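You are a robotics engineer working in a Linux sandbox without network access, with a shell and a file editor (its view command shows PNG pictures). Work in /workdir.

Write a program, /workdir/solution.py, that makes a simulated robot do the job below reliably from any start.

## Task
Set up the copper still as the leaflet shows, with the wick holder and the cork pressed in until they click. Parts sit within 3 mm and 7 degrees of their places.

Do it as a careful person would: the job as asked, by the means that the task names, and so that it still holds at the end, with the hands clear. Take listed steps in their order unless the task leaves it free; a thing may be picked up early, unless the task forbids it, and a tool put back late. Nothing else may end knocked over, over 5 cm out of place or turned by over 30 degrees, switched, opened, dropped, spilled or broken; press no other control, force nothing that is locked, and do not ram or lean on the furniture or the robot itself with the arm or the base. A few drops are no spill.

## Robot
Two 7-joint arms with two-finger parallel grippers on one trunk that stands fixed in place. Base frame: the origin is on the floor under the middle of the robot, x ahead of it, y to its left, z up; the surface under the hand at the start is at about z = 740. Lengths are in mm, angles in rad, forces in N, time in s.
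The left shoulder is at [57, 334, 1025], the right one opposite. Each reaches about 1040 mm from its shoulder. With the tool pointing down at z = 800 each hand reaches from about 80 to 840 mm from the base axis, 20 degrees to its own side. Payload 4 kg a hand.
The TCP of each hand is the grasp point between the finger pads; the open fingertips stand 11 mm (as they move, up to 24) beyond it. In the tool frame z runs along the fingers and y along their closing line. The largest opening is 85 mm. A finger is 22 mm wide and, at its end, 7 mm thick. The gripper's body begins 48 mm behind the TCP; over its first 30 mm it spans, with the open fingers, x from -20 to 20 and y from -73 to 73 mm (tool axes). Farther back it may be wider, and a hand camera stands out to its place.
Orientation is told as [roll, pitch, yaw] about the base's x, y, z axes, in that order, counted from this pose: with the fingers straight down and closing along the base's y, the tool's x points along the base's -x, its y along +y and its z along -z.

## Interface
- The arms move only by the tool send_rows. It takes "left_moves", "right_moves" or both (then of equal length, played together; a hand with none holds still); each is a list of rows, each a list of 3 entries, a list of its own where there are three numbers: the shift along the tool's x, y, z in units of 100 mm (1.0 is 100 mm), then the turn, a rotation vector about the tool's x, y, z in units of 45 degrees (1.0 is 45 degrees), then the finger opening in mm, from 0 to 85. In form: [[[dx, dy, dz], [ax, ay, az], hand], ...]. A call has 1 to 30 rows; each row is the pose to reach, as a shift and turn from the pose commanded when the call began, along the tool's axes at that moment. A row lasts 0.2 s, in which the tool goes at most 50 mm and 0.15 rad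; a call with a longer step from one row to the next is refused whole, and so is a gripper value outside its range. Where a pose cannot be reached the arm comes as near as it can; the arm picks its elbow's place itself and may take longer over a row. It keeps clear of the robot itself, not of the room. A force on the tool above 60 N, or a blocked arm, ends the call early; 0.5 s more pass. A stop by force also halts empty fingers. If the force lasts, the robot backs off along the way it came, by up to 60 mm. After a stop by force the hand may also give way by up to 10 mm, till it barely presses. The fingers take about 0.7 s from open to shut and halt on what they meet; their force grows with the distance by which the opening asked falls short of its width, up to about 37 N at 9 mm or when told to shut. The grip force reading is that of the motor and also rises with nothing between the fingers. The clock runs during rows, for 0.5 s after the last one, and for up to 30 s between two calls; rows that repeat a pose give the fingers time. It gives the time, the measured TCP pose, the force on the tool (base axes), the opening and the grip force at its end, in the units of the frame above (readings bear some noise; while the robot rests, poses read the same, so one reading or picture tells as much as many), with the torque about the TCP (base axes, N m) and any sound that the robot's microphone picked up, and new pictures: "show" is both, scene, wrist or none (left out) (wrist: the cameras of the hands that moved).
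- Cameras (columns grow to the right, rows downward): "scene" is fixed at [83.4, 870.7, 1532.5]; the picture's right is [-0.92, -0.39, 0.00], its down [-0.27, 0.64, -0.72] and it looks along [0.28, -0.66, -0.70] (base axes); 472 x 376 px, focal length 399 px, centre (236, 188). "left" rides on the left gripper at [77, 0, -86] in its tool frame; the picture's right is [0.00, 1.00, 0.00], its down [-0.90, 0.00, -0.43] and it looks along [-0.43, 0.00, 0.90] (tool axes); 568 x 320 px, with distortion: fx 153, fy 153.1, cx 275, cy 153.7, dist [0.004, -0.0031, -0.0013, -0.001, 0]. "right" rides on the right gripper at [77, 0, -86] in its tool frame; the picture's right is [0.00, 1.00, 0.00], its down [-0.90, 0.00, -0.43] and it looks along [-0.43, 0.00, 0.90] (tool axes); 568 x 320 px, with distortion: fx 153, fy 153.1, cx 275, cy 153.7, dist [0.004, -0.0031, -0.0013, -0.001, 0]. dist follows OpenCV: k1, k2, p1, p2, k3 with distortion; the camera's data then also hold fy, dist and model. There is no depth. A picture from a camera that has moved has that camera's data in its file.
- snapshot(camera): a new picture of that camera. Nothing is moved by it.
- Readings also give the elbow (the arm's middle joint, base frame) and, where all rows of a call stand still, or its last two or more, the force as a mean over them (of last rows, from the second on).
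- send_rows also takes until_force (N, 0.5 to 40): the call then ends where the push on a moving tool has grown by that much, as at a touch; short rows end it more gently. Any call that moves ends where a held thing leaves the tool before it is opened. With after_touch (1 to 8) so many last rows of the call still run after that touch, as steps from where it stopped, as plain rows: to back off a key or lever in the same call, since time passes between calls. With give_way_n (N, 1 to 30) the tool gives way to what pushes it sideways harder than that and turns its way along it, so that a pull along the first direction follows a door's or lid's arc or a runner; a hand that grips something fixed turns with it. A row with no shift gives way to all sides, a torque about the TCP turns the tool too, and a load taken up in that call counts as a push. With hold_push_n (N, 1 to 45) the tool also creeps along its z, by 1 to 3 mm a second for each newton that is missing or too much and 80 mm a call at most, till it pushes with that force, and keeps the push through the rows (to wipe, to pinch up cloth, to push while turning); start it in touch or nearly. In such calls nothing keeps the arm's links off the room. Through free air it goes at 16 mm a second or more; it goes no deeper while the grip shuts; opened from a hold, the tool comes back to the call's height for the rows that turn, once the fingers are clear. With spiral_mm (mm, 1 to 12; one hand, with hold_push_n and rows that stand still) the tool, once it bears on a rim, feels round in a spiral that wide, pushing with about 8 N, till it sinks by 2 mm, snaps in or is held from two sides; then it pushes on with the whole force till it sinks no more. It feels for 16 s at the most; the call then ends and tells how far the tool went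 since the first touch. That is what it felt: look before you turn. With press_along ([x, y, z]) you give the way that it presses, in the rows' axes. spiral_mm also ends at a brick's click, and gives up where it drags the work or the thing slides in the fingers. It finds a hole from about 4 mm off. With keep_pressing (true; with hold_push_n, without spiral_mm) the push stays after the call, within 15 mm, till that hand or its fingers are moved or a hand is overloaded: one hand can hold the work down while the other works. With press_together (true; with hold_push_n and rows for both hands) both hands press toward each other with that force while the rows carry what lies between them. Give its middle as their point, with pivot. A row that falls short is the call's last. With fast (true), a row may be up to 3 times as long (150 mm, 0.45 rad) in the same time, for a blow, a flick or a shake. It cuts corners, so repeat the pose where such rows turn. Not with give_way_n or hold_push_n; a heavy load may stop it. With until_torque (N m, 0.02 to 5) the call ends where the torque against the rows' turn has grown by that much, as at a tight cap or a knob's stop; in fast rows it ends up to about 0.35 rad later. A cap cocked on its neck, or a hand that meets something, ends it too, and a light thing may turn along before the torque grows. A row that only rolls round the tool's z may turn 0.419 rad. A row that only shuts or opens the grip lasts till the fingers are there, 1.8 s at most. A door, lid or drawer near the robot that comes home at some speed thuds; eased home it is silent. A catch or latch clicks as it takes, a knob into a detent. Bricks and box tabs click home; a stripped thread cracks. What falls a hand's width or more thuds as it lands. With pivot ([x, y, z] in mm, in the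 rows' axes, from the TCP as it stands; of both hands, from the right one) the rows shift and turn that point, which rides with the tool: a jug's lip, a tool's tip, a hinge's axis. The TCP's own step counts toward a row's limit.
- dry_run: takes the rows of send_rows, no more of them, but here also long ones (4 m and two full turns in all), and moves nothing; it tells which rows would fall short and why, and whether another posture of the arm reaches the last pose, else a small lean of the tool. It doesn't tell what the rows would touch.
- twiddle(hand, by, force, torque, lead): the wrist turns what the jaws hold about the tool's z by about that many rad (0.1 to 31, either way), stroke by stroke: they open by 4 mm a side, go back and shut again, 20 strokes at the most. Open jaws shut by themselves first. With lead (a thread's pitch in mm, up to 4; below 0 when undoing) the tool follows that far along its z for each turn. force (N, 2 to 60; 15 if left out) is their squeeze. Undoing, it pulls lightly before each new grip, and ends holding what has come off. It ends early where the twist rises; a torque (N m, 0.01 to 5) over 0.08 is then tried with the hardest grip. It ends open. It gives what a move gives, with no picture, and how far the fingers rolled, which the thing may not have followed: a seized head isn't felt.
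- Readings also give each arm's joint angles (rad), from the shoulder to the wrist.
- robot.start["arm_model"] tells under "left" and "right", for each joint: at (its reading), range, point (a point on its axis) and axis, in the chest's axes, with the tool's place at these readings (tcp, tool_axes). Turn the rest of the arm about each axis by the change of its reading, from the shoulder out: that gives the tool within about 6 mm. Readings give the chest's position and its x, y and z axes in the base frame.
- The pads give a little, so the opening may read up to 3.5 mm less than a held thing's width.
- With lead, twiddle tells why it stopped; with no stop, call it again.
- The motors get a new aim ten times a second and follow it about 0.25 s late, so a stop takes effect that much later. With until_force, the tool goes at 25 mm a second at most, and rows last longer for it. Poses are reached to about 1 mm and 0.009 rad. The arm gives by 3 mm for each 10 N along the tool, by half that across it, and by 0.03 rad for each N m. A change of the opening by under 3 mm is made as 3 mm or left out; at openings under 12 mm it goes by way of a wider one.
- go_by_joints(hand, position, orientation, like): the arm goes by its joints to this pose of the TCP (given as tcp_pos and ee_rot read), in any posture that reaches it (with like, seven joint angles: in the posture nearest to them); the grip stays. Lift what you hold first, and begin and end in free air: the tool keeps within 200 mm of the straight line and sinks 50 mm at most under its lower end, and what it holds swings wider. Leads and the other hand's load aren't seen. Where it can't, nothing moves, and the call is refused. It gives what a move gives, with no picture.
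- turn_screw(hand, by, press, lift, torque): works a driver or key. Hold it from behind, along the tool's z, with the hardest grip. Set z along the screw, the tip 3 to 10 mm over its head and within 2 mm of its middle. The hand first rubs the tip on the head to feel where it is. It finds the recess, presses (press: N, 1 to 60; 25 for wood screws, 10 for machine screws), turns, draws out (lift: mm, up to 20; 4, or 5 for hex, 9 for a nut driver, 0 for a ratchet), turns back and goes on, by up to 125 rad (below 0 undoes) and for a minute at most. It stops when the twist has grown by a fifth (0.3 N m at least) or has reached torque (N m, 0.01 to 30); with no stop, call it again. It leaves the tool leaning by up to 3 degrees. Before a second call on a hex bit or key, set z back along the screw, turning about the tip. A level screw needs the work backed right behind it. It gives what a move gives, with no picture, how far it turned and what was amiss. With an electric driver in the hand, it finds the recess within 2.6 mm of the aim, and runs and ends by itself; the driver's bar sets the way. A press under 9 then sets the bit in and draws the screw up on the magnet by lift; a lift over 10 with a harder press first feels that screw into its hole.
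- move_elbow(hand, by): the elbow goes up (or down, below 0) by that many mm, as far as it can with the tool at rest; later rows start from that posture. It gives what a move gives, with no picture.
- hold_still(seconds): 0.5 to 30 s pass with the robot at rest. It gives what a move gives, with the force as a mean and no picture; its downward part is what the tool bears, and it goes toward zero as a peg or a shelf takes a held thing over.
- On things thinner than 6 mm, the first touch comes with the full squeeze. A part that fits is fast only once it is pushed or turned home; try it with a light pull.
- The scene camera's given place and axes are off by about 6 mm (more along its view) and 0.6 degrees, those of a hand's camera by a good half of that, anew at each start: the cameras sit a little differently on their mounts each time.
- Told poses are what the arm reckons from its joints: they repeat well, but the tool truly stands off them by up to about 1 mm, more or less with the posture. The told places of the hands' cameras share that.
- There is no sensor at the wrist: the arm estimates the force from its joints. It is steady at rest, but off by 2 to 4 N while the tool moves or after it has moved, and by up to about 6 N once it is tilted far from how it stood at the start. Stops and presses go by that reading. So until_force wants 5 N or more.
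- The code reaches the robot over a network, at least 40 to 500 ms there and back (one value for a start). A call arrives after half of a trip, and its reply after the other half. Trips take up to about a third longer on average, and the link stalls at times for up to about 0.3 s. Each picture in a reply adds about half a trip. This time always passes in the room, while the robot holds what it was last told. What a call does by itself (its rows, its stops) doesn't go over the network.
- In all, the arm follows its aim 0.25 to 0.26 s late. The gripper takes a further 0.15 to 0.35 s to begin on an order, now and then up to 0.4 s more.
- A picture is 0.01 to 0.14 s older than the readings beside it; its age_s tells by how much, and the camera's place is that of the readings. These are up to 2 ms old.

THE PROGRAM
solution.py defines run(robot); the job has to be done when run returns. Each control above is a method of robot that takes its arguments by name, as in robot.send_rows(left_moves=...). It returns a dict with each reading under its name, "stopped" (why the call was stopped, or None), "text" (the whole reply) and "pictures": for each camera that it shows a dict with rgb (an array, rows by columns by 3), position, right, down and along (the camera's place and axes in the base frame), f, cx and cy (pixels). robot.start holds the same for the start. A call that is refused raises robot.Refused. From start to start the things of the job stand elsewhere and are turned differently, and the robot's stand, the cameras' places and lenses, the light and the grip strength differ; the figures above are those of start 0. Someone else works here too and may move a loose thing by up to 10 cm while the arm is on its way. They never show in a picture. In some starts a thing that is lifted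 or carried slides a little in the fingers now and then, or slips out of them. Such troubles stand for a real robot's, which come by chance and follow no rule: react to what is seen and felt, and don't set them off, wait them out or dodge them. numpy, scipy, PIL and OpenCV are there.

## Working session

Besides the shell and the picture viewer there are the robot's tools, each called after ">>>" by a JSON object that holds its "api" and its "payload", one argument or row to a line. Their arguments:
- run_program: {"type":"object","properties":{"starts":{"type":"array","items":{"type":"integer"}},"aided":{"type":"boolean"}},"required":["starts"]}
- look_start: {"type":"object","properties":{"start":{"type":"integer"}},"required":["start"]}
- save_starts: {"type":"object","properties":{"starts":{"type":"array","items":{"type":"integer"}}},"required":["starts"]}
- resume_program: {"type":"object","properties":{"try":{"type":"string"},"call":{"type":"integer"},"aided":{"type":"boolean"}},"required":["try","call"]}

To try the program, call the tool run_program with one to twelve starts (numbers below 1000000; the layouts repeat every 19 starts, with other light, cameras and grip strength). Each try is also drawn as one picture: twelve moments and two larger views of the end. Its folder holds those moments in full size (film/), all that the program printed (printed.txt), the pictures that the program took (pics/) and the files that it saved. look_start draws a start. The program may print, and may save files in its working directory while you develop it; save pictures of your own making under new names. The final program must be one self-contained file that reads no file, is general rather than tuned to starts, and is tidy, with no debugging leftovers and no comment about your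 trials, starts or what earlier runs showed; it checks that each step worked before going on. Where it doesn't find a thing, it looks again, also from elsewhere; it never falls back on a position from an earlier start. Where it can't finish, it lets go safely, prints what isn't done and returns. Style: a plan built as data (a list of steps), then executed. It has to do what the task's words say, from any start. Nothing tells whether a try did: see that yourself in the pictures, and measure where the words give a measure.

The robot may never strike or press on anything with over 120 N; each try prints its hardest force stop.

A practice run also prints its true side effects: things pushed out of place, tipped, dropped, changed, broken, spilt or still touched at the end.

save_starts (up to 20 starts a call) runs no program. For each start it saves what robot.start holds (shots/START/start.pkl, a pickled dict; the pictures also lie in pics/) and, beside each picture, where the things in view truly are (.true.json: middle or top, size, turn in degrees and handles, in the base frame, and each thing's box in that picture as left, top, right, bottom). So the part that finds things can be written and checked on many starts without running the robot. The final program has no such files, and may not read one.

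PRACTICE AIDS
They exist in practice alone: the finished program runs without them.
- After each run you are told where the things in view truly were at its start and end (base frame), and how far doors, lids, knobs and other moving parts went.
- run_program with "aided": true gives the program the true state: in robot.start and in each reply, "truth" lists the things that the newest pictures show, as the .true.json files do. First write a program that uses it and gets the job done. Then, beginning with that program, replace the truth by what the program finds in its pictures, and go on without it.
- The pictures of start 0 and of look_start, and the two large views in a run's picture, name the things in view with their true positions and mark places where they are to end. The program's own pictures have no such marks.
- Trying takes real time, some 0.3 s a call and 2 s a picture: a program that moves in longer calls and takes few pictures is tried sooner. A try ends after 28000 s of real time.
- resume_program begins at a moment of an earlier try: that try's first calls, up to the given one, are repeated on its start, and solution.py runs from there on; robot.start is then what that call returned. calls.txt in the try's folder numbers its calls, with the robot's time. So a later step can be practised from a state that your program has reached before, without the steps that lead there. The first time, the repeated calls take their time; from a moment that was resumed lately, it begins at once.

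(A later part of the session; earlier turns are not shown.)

```bash
cd /workdir && cat src/00_head.py src/50_room.py src/60_hand.py
```

```text
"""Sets up the copper still as its leaflet shows.

Lengths are in mm and angles in rad.  A pose is a 4 x 4 matrix.  The file goes
from shapes, over seeing and moving, to the plan (PLAN) and its execution (run).
"""
import contextlib
import itertools
from dataclasses import dataclass, field, replace
from functools import cached_property, lru_cache, partial
from operator import itemgetter

import cv2
import numpy as np
from scipy.spatial import cKDTree
from scipy.spatial.transform import Rotation

TABLE = 740.0
UP = np.array([0.0, 0.0, 1.0])
first = itemgetter(0)


# ---------------------------------------------------------------- poses

def unit(v):
    v = np.asarray(v, float)
    return v / np.maximum(np.linalg.norm(v, axis=-1, keepdims=True), 1e-12)


def wrap(angle, period=2 * np.pi):
    return (angle + period / 2) % period - period / 2


def turn(vector):
    return cv2.Rodrigues(np.asarray(vector, float))[0]


def turn_vector(rotation):
    return Rotation.from_matrix(rotation).as_rotvec()


def pose(position=(0, 0, 0), rotation=None, yaw=0.0):
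    result = np.eye(4)
    result[:3, :3] = turn(UP * yaw) if rotation is None else rotation
    result[:3, 3] = position
    return result


def inverse(p):
    return pose(-p[:3, :3].T @ p[:3, 3], p[:3, :3].T)


def carry(p, points):
    return np.asarray(points, float) @ p[:3, :3].T + p[:3, 3]


def shifted(p, by):
    return pose(p[:3, 3] + by, p[:3, :3])


def yaw_of(p):
    return np.arctan2(p[1, 0], p[0, 0])


def heading_of(tool):
    """The yaw of a tool, as tool_axes takes it."""
    return np.arctan2(-tool[0, 1], tool[1, 1])


def tilt_of(p):
    return np.arccos(np.clip(p[2, 2], -1, 1))


def across(axis):
    """Two unit vectors at right angles to the axis and to each other."""
    one = unit(np.cross([0, 1, 0] if abs(axis[1]) < 0.9 else [1, 0, 0], axis))
    return one, np.cross(axis, one)


def tool_axes(yaw, lean=0.0):
    """The tool's axes; with a lean above 0 the fingers point along the yaw."""
    return turn(UP * yaw) @ turn([0, -lean, 0]) @ np.diag([-1.0, 1.0, -1.0])



# ---------------------------------------------------------------- the room

FAR = 30.0           # clearances are not told apart beyond this
TALLEST = 100.0      # no part stands higher on the table


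class Trouble(Exception):
    """A step did not go as it should."""


class Obstacle:
    """Points to keep away from, by a margin more than from others."""

    def __init__(self, points, margin=0.0):
        self.points, self.margin = np.asarray(points, np.float32), margin
        self.low, self.high = self.points.min(0) - margin, self.points.max(0) + margin

    def near(self, low, high):
        return (self.low < high + FAR).all() and (self.high > low - FAR).all()


class Thing:
    """A shape at its place in the room."""

    def __init__(self, name, shape, place, margin=0.0):
        self.name, self.shape, self.margin = name, shape, margin
        self.put(place)

    def put(self, place):
        self.pose, self.middle = place, carry(place, self.shape.middle)
        self.body = Obstacle(carry(place, self.shape.points), self.margin)


def box_clearance(boxes, points):
    """The least distance from boxes to points, below 0 where a point is inside one."""
    points = points[((points > boxes[:, 0].min(0) - FAR) & (points < boxes[:, 1].max(0) + FAR)).all(1)]
    if not len(points):
        return FAR
    outside = [np.abs(points[:, k, None] - boxes[:, :, k].mean(1)) - np.ptp(boxes[:, :, k], axis=1) / 2
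               for k in range(3)]
    return np.maximum(np.maximum(outside[0], outside[1]), outside[2]).min()


class Room:
    """The table, the walls to its right and behind it, and the things on it that are not in a hand."""

    def __init__(self, table):
        self.table, self.things = table, {}
        self.missing = {}             # the things that are to be looked for, and where they were last
        self.floor = TABLE + 280      # all that has not been found yet is taken to be lower than this
        sides = [(a + b) / 2 for a, b in zip(table, np.roll(table, 1, axis=0))]
        outward = unit(sides - table.mean(0))
        self.walls = [(outward[i], outward[i] @ sides[i]) for i in (outward[:, 1].argmin(), outward[:, 0].argmax())]

    def add(self, thing):
        self.things[thing.name] = thing
        self.missing.pop(thing.name, None)

    def lose(self, thing):
        self.things.pop(thing.name, None)
        self.missing[thing.name] = thing.middle
        self.floor = max(self.floor, TABLE + min(2 * thing.shape.reach, TALLEST))

    def bodies(self, skip=()):
        return [thing.body for thing in self.things.values() if thing not in skip]

    def wall_clearance(self, points):
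        sill = np.where(points[:, 2] > TABLE + 230, 28, 8)
        return min((offset - points[:, :2] @ normal - sill).min() for normal, offset in self.walls)

    def clearance(self, tool, boxes, obstacles, floor):
        """How far boxes that ride with the tool stay from the walls and these obstacles, and thrice
        how far from the floor's height."""
        points = carry(tool, corners(boxes).reshape(-1, 3))
        low, high, back = points.min(0), points.max(0), inverse(tool).astype(np.float32)
        least = min(FAR, 3 * (low[2] - floor), self.wall_clearance(points))
        for obstacle in obstacles:
            if least > 0 and obstacle.near(low, high):
                local = obstacle.points @ back[:3, :3].T + back[:3, 3]
                grown = np.float32(boxes + [[-obstacle.margin], [obstacle.margin]])
                least = min(least, box_clearance(grown, local))
        return least

    def arm_clearance(self, spine, obstacles, radius=52.0):
        """The same for an arm that runs through these points."""
        least = min(FAR, self.wall_clearance(spine) - radius)
        for start, end in zip(spine, spine[1:]):
            low, high, along = np.minimum(start, end) - radius, np.maximum(start, end) + radius, end - start
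            for obstacle in obstacles:
                if obstacle.near(low, high):
                    offsets = obstacle.points - start
                    offsets -= np.outer(np.clip(offsets @ along / (along @ along), 0, 1), along)
                    least = min(least, np.sqrt((offsets ** 2).sum(1).min()) - radius - obstacle.margin)
        return least


# ---------------------------------------------------------------- arms

WRIST = np.array([0.0, 0.0, -310.0])      # where the wrist's axes meet, in the tool's frame
ROOMY = 10.0                              # the clearance that is kept on the way
LEEWAY = 0.2                              # the angle that is kept from the joints' ends


class Chain:
    """An arm's joints, to foresee its postures."""

    def __init__(self, model, chest):
        self.rest, self.limits = np.array(model["at"]), np.array(model["range"])
        self.points, self.axes = np.array(model["point"]) + chest, unit(model["axis"])
        self.tool = pose(np.array(model["tcp"]) + chest, np.array(model["tool_axes"]).T)
        self.shoulder = np.r_[self.points[0, :2], self.points[1, 2]]
        self.upper, self.lower = np.linalg.norm(self.points[[3, 5]] - self.points[[1, 3]], axis=1)

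    def forward(self, joints):
        """The tool's pose, and a point on each joint's axis with that axis."""
        rotation, shift, points, axes = np.eye(3), np.zeros(3), [], []
        for point, axis, angle in zip(self.points, self.axes, joints - self.rest):
            points.append(rotation @ point + shift)
            axes.append(rotation @ axis)
            rotation = rotation @ turn(axis * angle)
            shift = points[-1] - rotation @ point
        return pose(shift, rotation) @ self.tool, np.array(points), np.array(axes)

    def spine(self, joints):
        return self.forward(joints)[1][[1, 3, 5, 6]]

    def in_reach(self, goal):
        return 265 < np.linalg.norm(carry(goal, WRIST) - self.shoulder) < self.upper + self.lower - 16

    def step(self, joints, goal, free=1.0):
        """The least change of the free joints that brings the tool to a goal close by, or None."""
        for _ in range(10):
            tool, points, axes = self.forward(joints)
            miss = np.r_[(goal[:3, 3] - tool[:3, 3]) / 300, cv2.Rodrigues(goal[:3, :3] @ tool[:3, :3].T)[0][:, 0]]
            if np.linalg.norm(miss) < 3e-3:
                return joints
            rates = np.vstack([np.cross(axes, tool[:3, 3] - points).T / 300, axes.T]) * free
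            change = rates.T @ np.linalg.solve(rates @ rates.T + 1e-4 * np.eye(6), miss)
            joints = joints + change / max(1, 2 * np.abs(change).max())
        return None

    def posture(self, goal):
        """The joints that bring the tool to the goal with the elbow straight up, or None."""
        if not self.in_reach(goal):
            return None
        out = carry(goal, WRIST) - self.shoulder
        a, b, c = self.upper, self.lower, np.linalg.norm(out)
        pitch = np.arccos(out[2] / c) - np.arccos((a * a + c * c - b * b) / (2 * a * c))
        bend = np.arccos((c * c - a * a - b * b) / (2 * a * b))
        point = np.arctan2(goal[:2, 2] @ unit(out[:2]), goal[2, 2]) % (2 * np.pi)
        joints = np.array([np.arctan2(out[1], out[0]) * self.axes[0, 2], pitch, 0, bend, 0, point - pitch - bend, 0])
        tool, _, axes = self.forward(joints)
        joints[6] = np.arctan2(np.cross(tool[:3, 0], goal[:3, 0]) @ axes[6], tool[:3, 0] @ goal[:3, 0])
        joints = self.step(joints, goal, np.arange(7) != 2)
        return None if joints is None else wrap(joints)

    def arc(self, postures, goal, pace):
        """The tool's poses, row by row, on an even way of the joints through these postures."""
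        tools = [self.forward(joints)[0] for a, b in zip(postures, postures[1:])
                 for joints in np.linspace(a, b, int(np.abs(b - a).max() / 0.1) + 2)[1:]]
        tools = [self.forward(postures[0])[0], *tools[:-1], goal]
        return [p for a, b in zip(tools, tools[1:]) for p in between(a, b, pace - 6, 0.12)]

    def leeway(self, joints):
        """The least angle that is left to any joint's end.  A stretched elbow or wrist counts as one,
        and so does an upper arm that stands upright and twisted, as it may swing round from there."""
        if joints is None:
            return -1.0
        return min((joints - self.limits[:, 0]).min(), (self.limits[:, 1] - joints).min(),
                   joints[3] - 0.15, joints[5] - 0.1, 0.7 + 2 * abs(joints[1]) - abs(joints[2]))


def between(start, goal, pace, swing=0.14, least=1):
    """Evenly spaced poses after the start up to the goal, at most a pace and a swing apart."""
    shift, spin = goal[:3, 3] - start[:3, 3], turn_vector(goal[:3, :3] @ start[:3, :3].T)
    count = int(np.ceil(max(np.linalg.norm(shift) / pace, np.linalg.norm(spin) / swing, least)))
    return [pose(start[:3, 3] + shift * s, turn(spin * s) @ start[:3, :3])
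            for s in np.arange(1, count + 1) / count]


def sweep(start, goal, corners_on_way, yaw, pace):
    """Poses from the start over some points to the goal, resting a row at each of them.  The tool turns
    on the legs that are not upright, going round the vertical by the given yaw."""
    points = np.array([start[:3, 3], *corners_on_way, goal[:3, 3]])
    legs = np.diff(points, axis=0)
    level = np.linalg.norm(legs[:, :2], axis=1) + 1e-3 * (np.arange(len(legs)) == len(legs) // 2)
    marks = np.r_[0, np.cumsum(level) / level.sum()]
    lean = turn_vector(turn(-UP * yaw) @ goal[:3, :3] @ start[:3, :3].T)
    poses = []
    for point, leg, before, after in zip(points, legs, marks, marks[1:]):
        count = np.ceil(max(np.linalg.norm(leg) / pace, (after - before) * np.linalg.norm(UP * yaw + lean) / 0.125))
        for s in np.arange(1, count + 1) / max(count, 1):
            share = before + s * (after - before)
            poses.append(pose(point + s * leg, turn(UP * yaw * share) @ turn(lean * share) @ start[:3, :3]))
        poses += poses[-1:] * int(count > 0)
    return poses[:-1] or [goal]


class Link:
    """The robot, the newest of its readings, and how many clicks it has heard."""

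    def __init__(self, robot):
        self.robot, self.readings, self.clicks = robot, robot.start, 0

    def call(self, control, **arguments):
        try:
            reply = getattr(self.robot, control)(**arguments)
        except self.robot.Refused as reason:
            raise Trouble(f"{control} was refused: {reason}") from reason
        if "left_tcp_pos" in reply:
            self.readings = reply
        self.clicks += any(sound in str(reply.get("heard")) for sound in ("snap", "click"))
        return reply


class Hand:
    """One arm with its gripper and camera.  It moves only while the other one is parked or stands by."""

    def __init__(self, link, name):
        self.link, self.name, self.mount = link, name, Mount()
        self.side = 1 if name == "left" else -1
        self.chain = Chain(link.readings["arm_model"][name], np.array(link.readings["chest position"]))
        self.aim, self.opening = self.pose, 85.0
        self.room = self.other = None
        self.load = self.hold = None      # the thing in the fingers, and its pose in the tool's frame
        self.home = pose((345, 55 + 345 * self.side, 1070), tool_axes(self.side * np.pi / 2))
        self.aloft = self.chain.posture(self.home) * (1, 0, 0, 0, 0, 0, 1) + (0, 0, 0, 1.35, 0, 0.45, 0)
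        spine = np.vstack([self.chain.spine(self.aloft), self.chain.forward(self.aloft)[0][:3, 3]])
        self.parked = Obstacle(np.vstack([np.linspace(a, b, 12) for a, b in zip(spine, spine[1:])]), 75)
        self.foot = Obstacle(self.chain.shoulder + np.outer(np.arange(-300, 30, 30), UP), 60)
        self.is_parked = self.adrift = False
        self.failures = 0      # at the present step

    def reading(self, what):
        return np.array(self.link.readings[f"{self.name}_{what}"], float)

    @property
    def pose(self):
        return pose(self.reading("tcp_pos"),
                    Rotation.from_euler("xyz", self.reading("ee_rot")).as_matrix() @ tool_axes(0))

    @property
    def gap(self):
        return float(self.reading("finger_gap"))

    # -- what is in the way

    def boxes(self):
        """Boxes round the hand: with its load, which may slide a little, or else at the opening
        that it has and the one that it is to have."""
        boxes = [finger_boxes(self.gap), HAND_BOXES]
        if self.load:
            points = self.load.shape.points
            for slab in np.array_split(carry(self.hold, points[np.argsort(points[:, 2])]), 3):
                boxes.append([[slab.min(0) - (7, 0, 0), slab.max(0) + (7, 0, 9)]])
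        elif abs(self.opening - self.gap) > 3:
            boxes.append(finger_boxes(self.opening))
        return np.vstack(boxes)

    def clearance(self, tool, boxes, floor=None):
        obstacles = [*self.room.bodies(), self.other.parked, self.other.foot, self.foot]
        return self.room.clearance(tool, boxes, obstacles, floor or self.room.floor)

    def has_room(self, tool, opening):
        """Whether the hand itself can be at a pose and open there."""
        boxes = np.vstack([finger_boxes(self.gap), finger_boxes(opening), HAND_BOXES])
        return self.clearance(tool, boxes, TABLE - 1) > -1 and self.ease(self.chain.posture(tool)) > LEEWAY / 2

    def ease(self, joints, margin=5.0):
        """The leeway of a posture; below 0 if the arm comes within the margin of something in it."""
        leeway, obstacles = self.chain.leeway(joints), [*self.room.bodies(), self.other.parked]
        if leeway > 0 and self.room.arm_clearance(self.chain.spine(joints), obstacles) < margin:
            return -1.0
        return leeway

    def passable(self, poses, margin):
        """Whether the hand can go through these poses from where it is.  Straight above the way's ends
        it keeps the margin, or the room that it has at them; from there on more and more."""
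        boxes, joints = self.boxes(), self.reading("joint angles")
        if not all(map(self.chain.in_reach, poses[2:])):
            return False
        ends = [(end, min(margin, self.clearance(end, boxes) - 1)) for end in (self.aim, poses[-1])]
        for p in (p for a, b in zip([self.aim, *poses], poses) for p in between(a, b, 2 * ROOMY)):
            needs = [least + np.linalg.norm((p - end)[:2, 3]) / 8 + 15 * np.linalg.norm((p - end)[:3, :3])
                     for end, least in ends]
            if self.clearance(p, boxes) < min(ROOMY, *needs):
                return False
        least = min(LEEWAY / 2, self.ease(joints) - 0.02)
        for p in poses:
            joints = self.chain.step(joints, p)
            if joints is None or self.ease(joints) < least:
                return False
        return True

    def route(self, goal, patience=0):
        """Rows that lead to the goal, as low and as short as there is room for, or None."""
        there = self.chain.posture(goal)
        if there is None:
            return None
        here, start = self.reading("joint angles"), self.aim
        swing = (there - here) @ (1, 0, -1, 0, 0, 0, 1) * self.chain.axes[0, 2]      # roughly the turn about the vertical
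        yaw = swing + wrap(heading_of(goal) - heading_of(start) - swing)
        a, b = start[:3, 3], goal[:3, 3]
        top = max(a[2], b[2])
        ways = [[]] + [[(*a[:2], top + up), (*b[:2], top + up)] for up in (0, 35, 70, 120, 180)]
        chance, pace = np.random.default_rng(0), 36 if self.load else 46
        detours, postures = [], [there]
        for _ in range(patience):
            bearing, out = self.side * chance.uniform(-1.1, 0.5), chance.uniform(300, 580)
            hub = (*(self.chain.shoulder[:2] + out * np.array([np.cos(bearing), np.sin(bearing)])),
                   chance.uniform(860, 1130))
            detours.append([a + UP * chance.choice([0, 30, 70]), hub, b + UP * chance.choice([0, 30, 70])])
            postures.append((here + there) / 2 + chance.normal((0, -0.3, 0, 0, 0, 0, 0), 0.25))
        detours.sort(key=lambda way: np.linalg.norm(np.diff([a, *way, b], axis=0), axis=1).sum())
        for margin in (ROOMY, 2.0):
            for poses in itertools.chain((sweep(start, goal, way, yaw, pace) for way in ways + detours),
                                         (self.chain.arc([here, via, there], goal, pace) for via in postures)):
                if self.passable(poses, margin):
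                    return poses
        return None

    # -- moving

    def send(self, poses, **options):
        """One call of rows.  Returns the reply; "done" in it tells that no stop or limit cut it short."""
        steps = [inverse(self.aim) @ p for p in poses]
        rows = [[(s[:3, 3] / 100).tolist(), (turn_vector(s[:3, :3]) / (np.pi / 4)).tolist(), float(self.opening)]
                for s in steps]
        reply = self.link.call("send_rows", **{f"{self.name}_moves": rows}, **options)
        reply["done"] = not reply["stopped"] and "out of reach" not in reply["text"]
        if reply["done"]:
            self.aim = poses[-1]
        elif "until_force" in options:
            way = unit((poses[-1] - self.aim)[:3, 3])
            self.aim = shifted(self.aim, way * (way @ (self.pose - self.aim)[:3, 3]))
        else:
            self.aim = self.pose
        self.adrift |= not reply["done"]
        self.mind_load(reply)
        return reply

    def mind_load(self, reply):
        thing = self.load
        if thing:
            thing.put(self.pose @ self.hold)
            if "left the tool" in (reply["stopped"] or "") or self.gap < 2.5:
                self.load = None
                self.room.lose(thing)
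                raise Trouble(f"the {thing.name} slipped out of the fingers")

    def follow(self, poses):
        """Through these poses, with more rows where a joint would have to hurry and the elbow might stray."""
        joints, rows = self.reading("joint angles"), []
        for before, after in zip([self.aim, *poses], poses):
            then = self.chain.step(joints, after)
            then = joints if then is None else then
            rows += between(before, after, 49, 0.149, np.clip(np.abs(then - joints).max() / 0.17, 1, 4))
            joints = then
        for row in range(0, len(rows), 23):
            reply = self.send(rows[row:row + 23])
            if not reply["done"]:
                raise Trouble(f"the {self.name} arm was stopped: {reply['stopped'] or 'out of reach'}")

    def feel_to(self, goal, pace, force):
        """Straight toward a pose till the push grows by that force; returns how far above it the tool is."""
        poses = between(self.aim, goal, pace)
        for row in range(0, len(poses), 30):
            if not self.send(poses[row:row + 30], until_force=force)["done"]:
                break
        return self.pose[2, 3] - goal[2, 3]

    def clear_above(self, tool, least=0.0):
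        """The lowest pose straight above a tool's from which the hand can travel, or else the roomiest in reach."""
        boxes, tried = self.boxes(), []
        for above in (shifted(tool, UP * up) for up in np.arange(least, 200, 5)):
            if tried and (tried[-1][0] > ROOMY + 2 or self.chain.leeway(self.chain.posture(above)) < LEEWAY / 2):
                break
            tried.append((self.clearance(above, boxes), above))
        return max(tried, key=first)[1]

    def rise(self):
        """Up into free air."""
        goal = self.clear_above(self.aim, 10 + max(0.0, (self.pose - self.aim)[2, 3]))
        self.follow(list(filter(self.chain.in_reach, between(self.aim, goal, 14))))
        if self.adrift:      # after a stop or a push, where the arm is told to be is only roughly known
            self.by_joints(self.aim, self.reading("joint angles"))

    def by_joints(self, goal, like):
        turned_by = Rotation.from_matrix(goal[:3, :3] @ tool_axes(0)).as_euler("xyz")
        reply = self.link.call("go_by_joints", hand=self.name, position=goal[:3, 3].tolist(),
                               orientation=turned_by.tolist(), like=like.tolist())
        self.aim, self.adrift = self.pose if reply["stopped"] else goal, False
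        self.mind_load(reply)

    def settle_elbow(self, goal):
        """To the goal, with the elbow straight up."""
        self.by_joints(goal, self.chain.posture(goal))

    def bear_down(self, force, depth):
        """Presses down, step by step, till the push reaches a force (half of it after a click) or the tool has
        sunk by a depth; then eases off.  The arm yields outward under a push, so it is aimed inward by as much."""
        tool, points, axes = self.chain.forward(self.reading("joint angles"))
        rates = np.cross(axes, tool[:3, 3] - points)
        give = 0.36 * (rates.T @ rates[:, 2]) / (rates[:, 2] @ rates[:, 2]) * (1, 1, 0)      # mm for each N
        start, bottom, clicks, push = self.aim, self.pose[2, 3] - depth, self.link.clicks, 0.0
        for down in np.arange(2, depth + 1.3 * force, 2):
            done = self.send([shifted(start, -UP * down - give * (push + 3))])["done"]
            push = max(self.reading("force")[2], 0)
            note("bear", down, (self.pose - start)[:3, 3], self.reading("force"), self.link.readings.get("heard") or "")  # DEV
            if not done or self.pose[2, 3] < bottom or push > force / (1 + (self.link.clicks > clicks)):
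                break
        self.send(between(self.aim, shifted(start, UP * ((self.aim - start)[2, 3] + 0.6 * push) - 3 * give), 4))
        note("eased", (self.pose - start)[:3, 3], self.reading("force"))  # DEV
        self.adrift = True

    def push(self, poses=None, **options):
        """Presses down lightly, where it stands or while it goes through some poses."""
        reply = self.send(poses or [self.aim] * 10, hold_push_n=8,
                          press_along=(-UP @ self.aim[:3, :3]).tolist(), **options)
        self.aim, self.adrift = self.pose, True
        return reply

    def wiggle(self):
        """Presses lightly while it goes round a small circle and twists to and fro."""
        angles = np.linspace(0, 2 * WHOLE, 25)[1:]
        swell = np.minimum(np.minimum(angles, angles[-1] - angles) / 2, 1)
        motions = [np.array([1.3 * np.cos(a), 1.3 * np.sin(a), 0, 0, 0, 0.02 * np.sin(1.5 * a)]) for a in angles]
        return self.push([moved(self.aim, size * motion, self.load.middle) for motion, size in zip(motions, swell)])

    def mind_elbow(self, twist=0.5):
        """Brings the elbow up again if it has swung to the side by a twist of the upper arm."""
        if abs(self.reading("joint angles")[2]) > twist:
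            if self.clearance(self.aim, self.boxes()) > 2 * ROOMY and self.chain.posture(self.aim) is not None:
                self.settle_elbow(self.aim)
            else:
                self.mind_load(self.link.call("move_elbow", hand=self.name, by=300))

    def go_home(self):
        if np.linalg.norm((self.home - self.aim)[:3, 3]) > 1:
            self.mind_elbow()
            self.follow(self.route(self.home, 100) or between(self.aim, self.home, 20))

    def travel(self, goal):
        """To any pose in free air; where there is no way from here, by way of the home pose."""
        for prepare in (self.take_turn, partial(self.mind_elbow, 0.05), self.go_home, partial(self.mind_elbow, 0.05)):
            prepare()
            poses = self.route(goal, 60)
            if poses:
                self.follow(poses)
                return self.mind_elbow()
        raise Trouble(f"the {self.name} arm finds no free way")

    def park(self):
        """Lifts the arm high above the table, out of the other one's way, unless it stands by."""
        if not self.is_parked and self.name not in self.room.things:
            self.go_home()
            self.by_joints(self.chain.forward(self.aloft)[0], self.aloft)
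            self.is_parked = True

    def stand_by(self):
        """Stays as it is till its next turn, as a thing in the room."""
        spine = carry(inverse(self.pose), self.chain.spine(self.reading("joint angles")))
        pieces = [Block(*box, IRON) for box in np.vstack([finger_boxes(self.gap), HAND_BOXES])]
        pieces += [rod(start, end, 55, IRON) for start, end in zip(spine[1:], spine[2:])]
        self.room.add(Thing(self.name, Shape(*pieces), self.pose))

    def give_way(self):
        """Lets go of what the other hand has taken hold of, and leaves."""
        self.other.stand_by()
        self.take_turn()
        self.load = None
        self.grip(self.gap + 20)
        self.follow(between(self.aim, self.aim @ pose((0, 0, -80)), 10))
        self.park()
        self.other.take_turn()

    def take_turn(self):
        self.other.park()
        self.room.things.pop(self.name, None)
        if self.is_parked:
            self.settle_elbow(self.home)
            self.is_parked = False
        self.mind_elbow()

    def grip(self, opening):
        self.opening = opening
        return self.send([self.aim])

    # -- looking

    def look(self):
        reply = self.link.call("snapshot", camera=self.name)
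        return Shot(reply["pictures"][self.name], self.pose, self.gap, self.mount, bool(self.load))

    def look_at(self, target, distance, slant=0.0, facing=None):
        """A picture of a point from about that distance, along a line about that far off the vertical,
        if it can be had.  facing: the yaw that the line should have."""
        self.take_turn()
        options = []
        for yaw, far, off, steep in itertools.product(
                np.arange(12) * np.pi / 6 + (facing or 0), (1, 1.25, 1.6, 2.1),
                (-0.15, -0.45, 0.1), {slant, -slant, 0.3, -0.3, 0.6, -0.6, 0.9}):
            axes = tool_axes(yaw, steep + off)
            line = turn(UP * yaw) @ (np.sin(steep), 0, -np.cos(steep))
            tool = pose(target - far * distance * line - axes @ CAMERA_AT, axes)
            cost = (2.5 * np.log(far) + 3.5 * abs(abs(steep) - slant) + 0.5 * abs(off + 0.1) + 0.3 * abs(steep + off)
                    + np.linalg.norm(tool[:3, 3] - self.aim[:3, 3]) / 600
                    + (0.12 * (3 - np.trace(axes.T @ self.aim[:3, :3])) if facing is None
                       else 1.2 * abs(wrap(yaw + np.pi * (steep < 0) - facing))))
            if self.chain.in_reach(tool):
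                options.append((cost, tool))
        boxes, tries = self.boxes(), 0
        for _, tool in sorted(options, key=lambda option: option[0]):
            if self.clearance(tool, boxes) > ROOMY + 2 and self.ease(self.chain.posture(tool)) > LEEWAY + 0.1:
                poses, tries = self.route(tool, 10), tries + 1
                if poses:
                    self.follow(poses)
                    self.mind_elbow()
                    return self.look()
                if tries > 12:
                    break
        raise Trouble(f"the {self.name} camera can't get a view")
```

```bash
cd /workdir && cat src/45_kit.py src/75_grasp.py src/80_plan.py; cat t74.py
```

```text
# ---------------------------------------------------------------- the parts

def tipped(shape, tilt, roll=0.0):
    """The pose of a shape that touches a flat top and is turned about x by a tilt, then about y by a roll."""
    rotation = turn([0, roll, 0]) @ turn([tilt, 0, 0])
    return pose(-UP * (shape.points @ rotation[2]).min(), rotation)


def resting_tilts(shape):
    """The tilts at which a shape can rest on a flat top, from 0 on, and the one from which it falls back to 0."""
    points, middle = shape.points[:, 1:], shape.centre[1:]
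    is_round = len(shape.lathes) == 1 or shape is COIL
    if is_round:
        profile = np.c_[np.hypot(*shape.points[:, :2].T), points[:, 1]]
        points, middle = np.vstack([profile, profile * (-1, 1)]), middle * (0, 1)
    tilts = np.radians(np.arange(0, 360, 2))
    heights = ((middle - points) @ [np.sin(tilts), np.cos(tilts)]).max(0)
    rests = (np.roll(heights, 1) > heights) & (heights <= np.roll(heights, -1)) & ((tilts < 3.15) | (not is_round))
    return tilts[rests], tilts[np.argmax(np.diff(heights) < 0)]


def is_steady(shape, tilt):
    """Whether a shape that rests at this tilt comes back from a good nudge to any side."""
    heights = [carry(tipped(shape, tilt + more, roll), shape.centre)[2]
               for more, roll in ((0, 0), (-0.4, 0), (0.4, 0), (0, -0.4), (0, 0.4))]
    return min(heights) > heights[0] - 0.4


@dataclass(frozen=True)
class Grip:
    """A line on a part along which the pads can take it, the part's width there, and how much of the line
    they have to touch.  The fingers come along the part's -z and close along its y, or else along these axes
    turned by a rotation vector.  leans: they may also come at a slant about the line that they close along.
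    doubt: what it costs to trust the grip."""
    width: float
    start: tuple
    end: tuple
    turned: tuple = (0, 0, 0)
    leans: bool = True
    least: float = 5.0
    doubt: float = 0.0


def round_grip(width, low, high, least=5.0, doubt=0.0):
    return Grip(width, (0, 0, low), (0, 0, high), least=least, doubt=doubt)


def flat_grip(low, high, inner, outer):
    """On two faces that are square to the part's axis."""
    return Grip(high - low, (0, -inner, (low + high) / 2), (0, -outer, (low + high) / 2), (np.pi / 2, 0, 0), False)


LEANS = ((-0.6, 0), (-0.3, 0), (0.3, 0), (0.6, 0), (0, -0.25), (0, 0.25))      # of a part that leans on something


class Kind:
    """A sort of part.  period: the turn about its own axis after which it looks the same (0 for any).
    topples: it is as likely to lie as to stand.  reversible: it is the same upside down."""

    def __init__(self, shape, *grips, period=0.0, topples=False, reversible=False):
        tilts, self.brink = resting_tilts(shape)
        self.shape, self.grips, self.period, self.stands = shape, grips, period, self.brink > 0.28
        tilts = tilts[(tilts < 1.6) | (not reversible)]
        self.rests = [tipped(shape, tilt) for tilt in tilts]
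        self.leanings = [tipped(shape, tilt + more, roll) for tilt in tilts for more, roll in LEANS[:6 if period else 4]
                         if period or 0 < tilt + more < np.pi]
        self.steady = [tipped(shape, tilt) for tilt in tilts if is_steady(shape, tilt)]
        self.usual = [rest for rest in self.rests if tilt_of(rest) < (1.7 if topples else 0.1)]

    def period_at(self, rest):
        return self.period if abs(rest[2, 2]) > 0.99 else WHOLE


THIRD, WHOLE = 2 * np.pi / 3, 2 * np.pi
LEGS = ["first leg", "second leg", "third leg"]
RACKS = {"leg rack": (LEG_RACK, {name: (x, 0, 14) for name, x in zip(LEGS, (-47, 0, 47))}),
         "pipe rack": (PIPE_RACK, {"pipe": (0, 0, 21)})}
KINDS = {
    "boiler": Kind(BOILER, round_grip(58, 53, 69), round_grip(76, 0, 7)),
    "dome": Kind(DOME, round_grip(20.8, 47, 60), round_grip(51, 0, 10), round_grip(70, 22, 26, 3)),
    "can": Kind(CAN, round_grip(58.4, 8, 94)),
    "column": Kind(COLUMN, round_grip(58, 10, 56)),
    "trivet": Kind(TRIVET, *[Grip(6.2, *map(tuple, carry(pose(yaw=yaw), [(0, -41.6, 0), (0, -41.6, 11.7)])), (0, 0, yaw))
                             for yaw in (0, -0.45, 0.45)], period=THIRD, reversible=True),
    "tripod": Kind(TRIPOD, Grip(56.4, (0, 0, 81), (0, 0, 92), (0, 0, np.pi / 2)),
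                   Grip(7.6, (0, 38, 0), (0, 38, 19), (0, 0, np.pi / 2), least=12), period=THIRD),
    "basket": Kind(BASKET, round_grip(12, 25, 46), round_grip(46.6, 0, 25)),
    "flask": Kind(FLASK, round_grip(34, 0, 32), round_grip(18, 42, 50)),
    "lid": Kind(LID, round_grip(27.6, 8.5, 19.5), round_grip(51, 0, 6), round_grip(59, 6, 8.5, 2)),
    "lamp": Kind(LAMP, round_grip(44, 0, 13), round_grip(20.4, 19, 27)),
    "sieve": Kind(SIEVE, round_grip(12, 4, 17), round_grip(50.6, 0, 4, 3)),
    "coil": Kind(COIL, round_grip(17.8, 93, 121, 20), round_grip(42, 48, 78, 18), round_grip(7, 0, 22, 16, 6), topples=True),
    "funnel": Kind(FUNNEL, round_grip(34, 24, 33), round_grip(8, 0, 12), topples=True),
    "thermometer": Kind(THERMOMETER, round_grip(29.4, 22, 32), flat_grip(22, 32, 3, 14.7), topples=True),
    "wick holder": Kind(WICK, round_grip(18, 8, 18), flat_grip(0, 25, -3.9, 3.9), topples=True),
    "cork": Kind(CORK, round_grip(18.8, 9, 22), flat_grip(0, 22, -5.2, 5.2), topples=True)}
LOOSE = list(KINDS)
KINDS.update(dict.fromkeys(LEGS, Kind(LEG, round_grip(14.8, 12, 52), flat_grip(0, 64, -3.3, 3.3), reversible=True)),
             pipe=Kind(PIPE, *[Grip(10, (-34, 0, 45), (0, 0, 48.2), (roll, 0, 0)) for roll in (0, -0.3, 0.3)],
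                       *[Grip(10, (27, 0, 45.9), (49, 0, 44.1), tuple(turn_vector(turn([0, 0.083, 0]) @ turn([roll, 0, 0]))),
                              least=14) for roll in np.r_[-7:-1, 2:9] * np.pi / 8], period=WHOLE))


def racked(name, gone=()):
    """A rack with the parts that stand in it, taken as one thing."""
    rack, parts = RACKS[name]
    return Kind(joined((rack, (0, 0, 0)), *[(KINDS[part].shape, at) for part, at in parts.items() if part not in gone]),
                period=WHOLE)


# ---------------------------------------------------------------- choosing how to take a part

@dataclass(eq=False)
class Hold:
    """One way of having a part in the fingers: the tool's pose in the part's frame, the part's width,
    and the middle and the length of the line along which the pads touch it."""
    cost: float
    shape: Shape
    tool: np.ndarray
    width: float
    pivot: np.ndarray
    contact: float

    @cached_property
    def clean(self):
        """Whether nothing but the pads touches the part."""
        boxes = np.vstack([finger_boxes(self.width + 3), HAND_BOXES])
        return box_clearance(boxes, carry(inverse(self.tool), self.shape.points)) > 1

    def heft(self, place):
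        """What it costs that the part's weight, which goes by its surface, tries to swing it between the pads."""
        lever = np.cross(self.shape.centre - self.pivot, place[2, :3]) @ self.tool[:3, 1]
        return (len(self.shape.points) * lever / self.contact / 4600) ** 2


@dataclass
class Berth:
    """Where a part is while it is taken or let go of, and how wide the fingers open there."""
    cost: float
    place: np.ndarray
    opening: float


@dataclass
class Transfer:
    """Which hand takes a part how, where from and where to."""
    cost: float
    hand: Hand
    hold: Hold
    start: Berth
    end: Berth


def family_of(shape, grip, axes):
    """The holds with these tool axes in which the pads get enough of a grip's line, the best first."""
    line, family = np.linspace(grip.start, grip.end, 60), []
    line, span = line[np.argsort(line @ axes[:, 2])], np.linalg.norm(line[-1] - line[0])
    sideways = (line[-1] - line[0]) @ axes[:, 2] < span / 2
    step, along = 1.5 if span < 14 else 3.0, (line - line[0]) @ axes[:, 0] * sideways
    offsets = np.array(list(itertools.product(np.arange(along.min() - 12, along.max() + 13, step), (0,),
                                              np.arange(-3, 9 + min(span, 20), step))))
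    x, _, z = np.moveaxis((line - line[0]) @ axes - offsets[:, None], -1, 0)
    touches = (np.abs(x) < PAD - 1) & (z < -1) & (z > -30)
    contacts = touches.mean(1) * span
    for i in np.flatnonzero(contacts > grip.least):
        aside, deep = x[i, touches[i]].mean(), -z[i, touches[i]].mean()
        cost = grip.doubt + 10 / contacts[i] + (aside / 8) ** 2 + 2 / deep + deep / 60
        tool = pose(line[0] + axes @ (offsets[i] - UP * fingertip(grip.width)), axes)
        family.append(Hold(cost, shape, tool, grip.width, line[touches[i]].mean(0), contacts[i]))
    return sorted(family, key=lambda hold: hold.cost)


@lru_cache(maxsize=None)
def holds_of(kind):
    """The ways of holding a part, in families that have the tool turned alike."""
    families = [family_of(kind.shape, grip, turn(grip.turned) @ tool_axes(flip, lean)) for grip in kind.grips
                for flip in ((0, np.pi) if kind.period or not grip.leans else (0,))
                for lean in (np.arange(-12, 13) / 4 if grip.leans else (0,))]
    return [family for family in families if family]


def spins_of(kind, place):
    """The poses that a part at this place has when it is turned into itself."""
    if kind.period:
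        return [place @ pose(yaw=yaw) for yaw in np.arange(0, WHOLE - 0.1, kind.period)]
    level, count = (np.arctan2(place[2, 1], place[2, 0]), 96) if tilt_of(place) > 0.1 else (-yaw_of(place), 36)
    return [place @ pose(yaw=level + yaw) for yaw in np.arange(count) * WHOLE / count]


@lru_cache(maxsize=None)
def hand_skin(width, opening):
    """Points on the open fingers; and on the whole hand, with the fingertips as they close to a width."""
    fingers = np.vstack([skin(*box, 4.0) for box in finger_boxes(opening)[[0, 1, 5, 6]]])
    coarse = np.vstack([finger_boxes(opening)[[2, 3, 4, 7, 8, 9]], HAND_BOXES]) + [[-3], [3]]
    others = [skin(*box, 4.0) for box in finger_boxes(width)[::5]] + [skin(*box, 12.0) for box in coarse]
    return len(fingers), np.vstack([fingers, *others]).T.astype(np.float32)


class Site:
    """A place where a part is to be taken or left, straight from above.  It keeps how high
    the hand has to stay round it, for several clearances."""
    CLEARANCES, DREADS = (1.5, 3, 5, 8), (np.inf, 4.0, 1.0, 0.3, 0.0)
    SPAN = 330

    def __init__(self, room, thing, place, rise=50.0):
        self.kind, self.rise = KINDS[thing.name], rise
        self.places = np.array(spins_of(self.kind, place))
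        self.corner = np.r_[place[:2, 3] - self.SPAN - 0.5, 0]
        others = self.relief(np.vstack([body.points + UP * 2 * body.margin for body in room.bodies([thing])]), 13)
        self.heights = np.stack([cv2.dilate(others, disc(c)).ravel() + c / 2.5 for c in self.CLEARANCES])
        self.own = cv2.dilate(self.relief(carry(place, thing.shape.points), 5), disc(1)).ravel()
        self.turns, self.strain, self.berth = map(lru_cache(maxsize=None), (self.turns, self.strain, self.berth))

    def relief(self, points, gap):
        """The greatest height of the points over each square millimetre, with narrow gaps closed."""
        heights = np.full((2 * self.SPAN,) * 2, TABLE, np.float32)
        cells = (points - self.corner)[:, :2].astype(int)
        within = ((cells >= 0) & (cells < 2 * self.SPAN)).all(1)
        np.maximum.at(heights, tuple(cells[within].T), points[within, 2].astype(np.float32))
        return cv2.morphologyEx(heights, cv2.MORPH_CLOSE, np.ones((gap, gap)))

    def crowding(self, tool, width, opening):
        """What it costs that the hand comes near to things."""
        fingers, points = hand_skin(width, opening)
        x, y, z = np.float32(tool[:3, :3]) @ points + np.float32(tool[:3, 3] - self.corner)[:, None]
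        cells = x.astype(int) * 2 * self.SPAN + y.astype(int)
        if (z[:fingers] < self.own.take(cells[:fingers])).any():
            return np.inf
        return self.DREADS[(z > self.heights.take(cells, axis=1, mode="clip")).all(1).sum()]

    def turns(self, hand, lead):
        """The part's spins that suit a family of holds, the likeliest first, with what their slants cost."""
        tools = self.places @ lead.tool
        outward = unit((tools[0, :3, 3] - hand.chain.shoulder) * (1, 1, 0))
        tilts, rolls = np.arccos(np.clip(-tools[:, 2, 2], -1, 1)), np.abs(tools[:, 2, 1])
        costs = 0.7 * tilts ** 2 + 0.1 * (1 - tools[:, :3, 0] @ outward) + 5 * rolls ** 2
        return [(costs[i], i) for i in np.argsort(costs) if tilts[i] < 1.65 and (rolls[i] < 0.55 or len(tools) == 1)]

    def strain(self, hand, lead, spin):
        """What the arm's posture costs for a family of holds, down there and above."""
        tools = [shifted(self.places[spin] @ lead.tool, UP * up) for up in (self.rise, 0)]
        if not hand.chain.in_reach(tools[0]) or hand.clearance(tools[0], HAND_BOXES) < ROOMY + 2:
            return np.inf
        postures = [hand.chain.posture(tool) for tool in tools]
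        for margin, cost in ((25, 0.0), (8, 2.5)):
            ease = min(hand.ease(joints, margin) for joints in postures)
            if ease > 0:
                return cost + 2 * max(0, 0.55 - ease) if ease > LEEWAY else np.inf
        return np.inf

    def berth(self, hand, lead, hold):
        """The best way for a hand to be here with a hold, or None."""
        best, limit = None, 8.0
        tips = carry(hold.tool, corners(finger_boxes(hold.width)[::5]).reshape(-1, 3))
        lowest = (self.places[:, 2, :3] @ tips.T).min(1) + self.places[:, 2, 3]
        for slant, spin in self.turns(hand, lead):
            if slant >= limit:
                break
            place = self.places[spin]
            base = slant + self.strain(hand, lead, spin) + hold.heft(place) if lowest[spin] > TABLE + 0.6 else np.inf
            for extra, pinch in ((6, 1.2), (10, 0.3), (15, 0.0)):
                if base + pinch < limit:
                    opening = min(max(hold.width + extra, 14), 85)
                    cost = base + pinch + self.crowding(place @ hold.tool, hold.width, opening)
                    if cost < limit:
                        best, limit = Berth(cost, place, opening), cost - 0.03
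        return best


def plan_transfer(hands, here, there, limit, backward=False):
    """The best way under the limit for one of the hands to bring a part from one site to another, or None.
    backward: the second site is the likelier one to rule a hold out."""
    best, options = None, []
    for family, hand in itertools.product(holds_of(here.kind), hands):
        turns = [site.turns(hand, family[0]) for site in (here, there)]
        if all(turns):
            whim = hand.failures // 2 * (1 + np.sin(1e3 * family[0].cost * hand.failures))      # after failures, try otherwise
            options.append((family[0].cost + turns[0][0][0] + turns[1][0][0] + whim, family, hand))
    for least, family, hand in sorted(options, key=first):
        sites, lead = (there, here) if backward else (here, there), family[0]
        if least >= limit or not all(any(site.strain(hand, lead, spin) < np.inf for _, spin in site.turns(hand, lead))
                                     for site in sites):
            continue
        for hold in family:
            cost, berths = least + hold.cost - lead.cost, []
            for site in sites:
                berth = cost < limit and hold.clean and site.berth(hand, lead, hold)
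                cost += berth.cost - site.turns(hand, lead)[0][0] if berth else np.inf
                berths.append(berth)
            if cost < limit:
                best, limit = Transfer(cost, hand, hold, *berths[::-1 if backward else 1]), 0.93 * cost
    return best


def free_spots(room, thing):
    """Open places on the table, those that are roomy and near to the thing first."""
    others = np.vstack([body.points[::3, :2] for body in room.bodies([thing])])
    low, high = np.sort(room.table, axis=0)[1:3] + np.outer((1, -1), (45, 70)) + np.outer((1, -1), (1, 1)) * thing.shape.reach
    grid = np.stack(np.meshgrid(*[np.arange(a, b, 25) for a, b in zip(low, high)]), -1).reshape(-1, 2)
    free = cKDTree(others).query(grid)[0] - thing.shape.reach
    worth = (np.minimum(free, 110) - np.linalg.norm(grid - thing.middle[:2], axis=1) / 8
             - np.maximum(np.linalg.norm(np.abs(grid) - (57, 250), axis=1) - 520, 0))
    spots = []
    for i in np.argsort(-worth):
        if free[i] > 20 and len(spots) < 6 and all(np.linalg.norm(grid[i] - spot) > 90 for spot in spots):
            spots.append(grid[i])
    return spots


def stops_at(room, thing, spot, rest):
    """The sites on a spot of the table where a thing rests so, turned this way and that."""
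    for yaw in np.arange(0, max(KINDS[thing.name].period_at(rest), 0.1), np.pi / 3):
        place = pose(yaw=yaw) @ rest
        yield Site(room, thing, shifted(place, (*(spot - carry(place, thing.shape.middle)[:2]), TABLE)))


def plan_tipping(hands, thing, here, tilts, limit):
    """The best way to set a thing down in the open at the first of these tilts that can be had, or None."""
    best, room = None, hands[0].room
    for tilt in tilts:
        for spot in free_spots(room, thing)[:4]:
            for stop in stops_at(room, thing, spot, tipped(thing.shape, tilt)):
                best = plan_transfer(hands, here, stop, 0.9 * best.cost if best else limit) or best
        if best:
            break
    return best


def plan_relay(hands, thing, here, there, limit):
    """The best way to set a thing down in the open so that it can be brought on from there, or None.
    With no site to bring it to, it is to be stood up on the spot."""
    best, room = None, hands[0].room
    like_now = sorted(here.kind.steady, key=lambda rest: abs(tilt_of(rest) - min(tilt_of(thing.pose), np.pi / 2)))
    for rest, spot in itertools.product(like_now, free_spots(room, thing)):
        goal = there or next(stops_at(room, thing, spot, np.eye(4)))
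        for stop in stops_at(room, thing, spot, rest):
            relay = plan_transfer(hands, here, stop, limit - 1.5)
            onward = relay and plan_transfer(hands, stop, goal, limit - relay.cost, backward=True)
            if onward:
                best, limit = relay, 0.9 * (relay.cost + onward.cost)
                best.total = relay.cost + onward.cost  # DEV
        if best:
            return best
    return None


# ---------------------------------------------------------------- the plan

@dataclass(frozen=True)
class Step:
    """A part, the things that take it, where its origin ends on the board, and how deep the hand brings it
    into them.  drop: how far it slides on by itself, where the fingers have no room to follow."""
    part: str
    onto: tuple
    seat: tuple
    depth: float
    clicks: bool = False
    drop: float = 0.0


ATTEMPTS = 12      # at each step

PLAN = [
    Step("lamp", ("board",), (BOILER_X, 0, 18), 3.5),
    Step("flask", ("board",), (COOLER_X, 0, 18), 3.5),
    Step("wick holder", ("lamp",), (BOILER_X, 0, 37), 8, clicks=True),
    Step("funnel", ("flask",), (COOLER_X, 0, 56), 12),
    *[Step(leg, ("board",), tuple(socket), 12) for leg, socket in zip(LEGS, thirds(52, BOILER_X, 20))],
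    Step("trivet", ("board", *LEGS), (BOILER_X, 0, 72), 12),
    Step("tripod", ("board",), (COOLER_X, 0, 18), 8),
    Step("boiler", ("trivet",), (BOILER_X, 0, 76), 8),
    Step("can", ("tripod",), (COOLER_X, 0, 102), 8),
    Step("sieve", ("boiler",), (BOILER_X, 0, 131), 14),
    Step("coil", ("can",), (COOLER_X, 0, 92), 12, drop=8),
    Step("column", ("boiler",), (BOILER_X, 0, 135), 10),
    Step("lid", ("coil",), (COOLER_X, 0, 190), 28),
    Step("basket", ("column",), (BOILER_X, 0, 153), 38),
    Step("dome", ("column",), (BOILER_X, 0, 181), 10),
    Step("pipe", ("dome", "coil"), (5, 0, 209), 10),
    Step("cork", ("pipe",), (BOILER_X, 0, 258), 9, clicks=True),
    Step("thermometer", ("cork",), (BOILER_X, 0, 258), 22)]
# fallen parts on the fake robot: python3 t74.py seed regex
from t24 import *
import re
seed=int(sys.argv[1]);rng=np.random.default_rng(seed);nt.loud=False
for i,st in enumerate(PLAN):
  if not re.search(sys.argv[2],st.part) or st.part in LEGS[1:]: continue
  kind=KINDS[st.part]
  for rest in kind.rests[1:]:
    k=int(rng.integers(19));f,c=prep(k);R=c.room
    for s in PLAN[:i]: R.things[s.part].put(c.nominal(s.part));c.fitted.append(s.part);c.unracked.add(s.part)
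    th=R.things[st.part];c.unracked.add(st.part);tree=cKDTree(np.vstack([b.points[:,:2] for b in R.bodies([th])]));o=th.middle.copy()
    while 1:
        P=pose(yaw=rng.uniform(0,WHOLE))@rest;P=shifted(P,np.r_[o[:2]+rng.normal(0,50,2)-carry(P,th.shape.centre)[:2],TABLE]);th.put(P)
        d=tree.query(th.body.points[:,:2])[0].min()
        if d>3 and R.wall_clearance(th.body.points)>0 and th.middle[0]>R.table[:,0].min()+15: break
    nt.log=[];t=time.time();ok='ok'
    try: c.carry_out(st)
    except (Trouble,KeyError) as e: ok='FAILED'
    print(st.part,round(np.degrees(np.arctan2(rest[2,1],rest[2,2]))),'L%d gap %.0f wall %.0f'%(k,d,R.wall_clearance(carry(P,th.shape.points))),ok,'%.0fs'%(time.time()-t),*dict.fromkeys(nt.log),flush=True)
```

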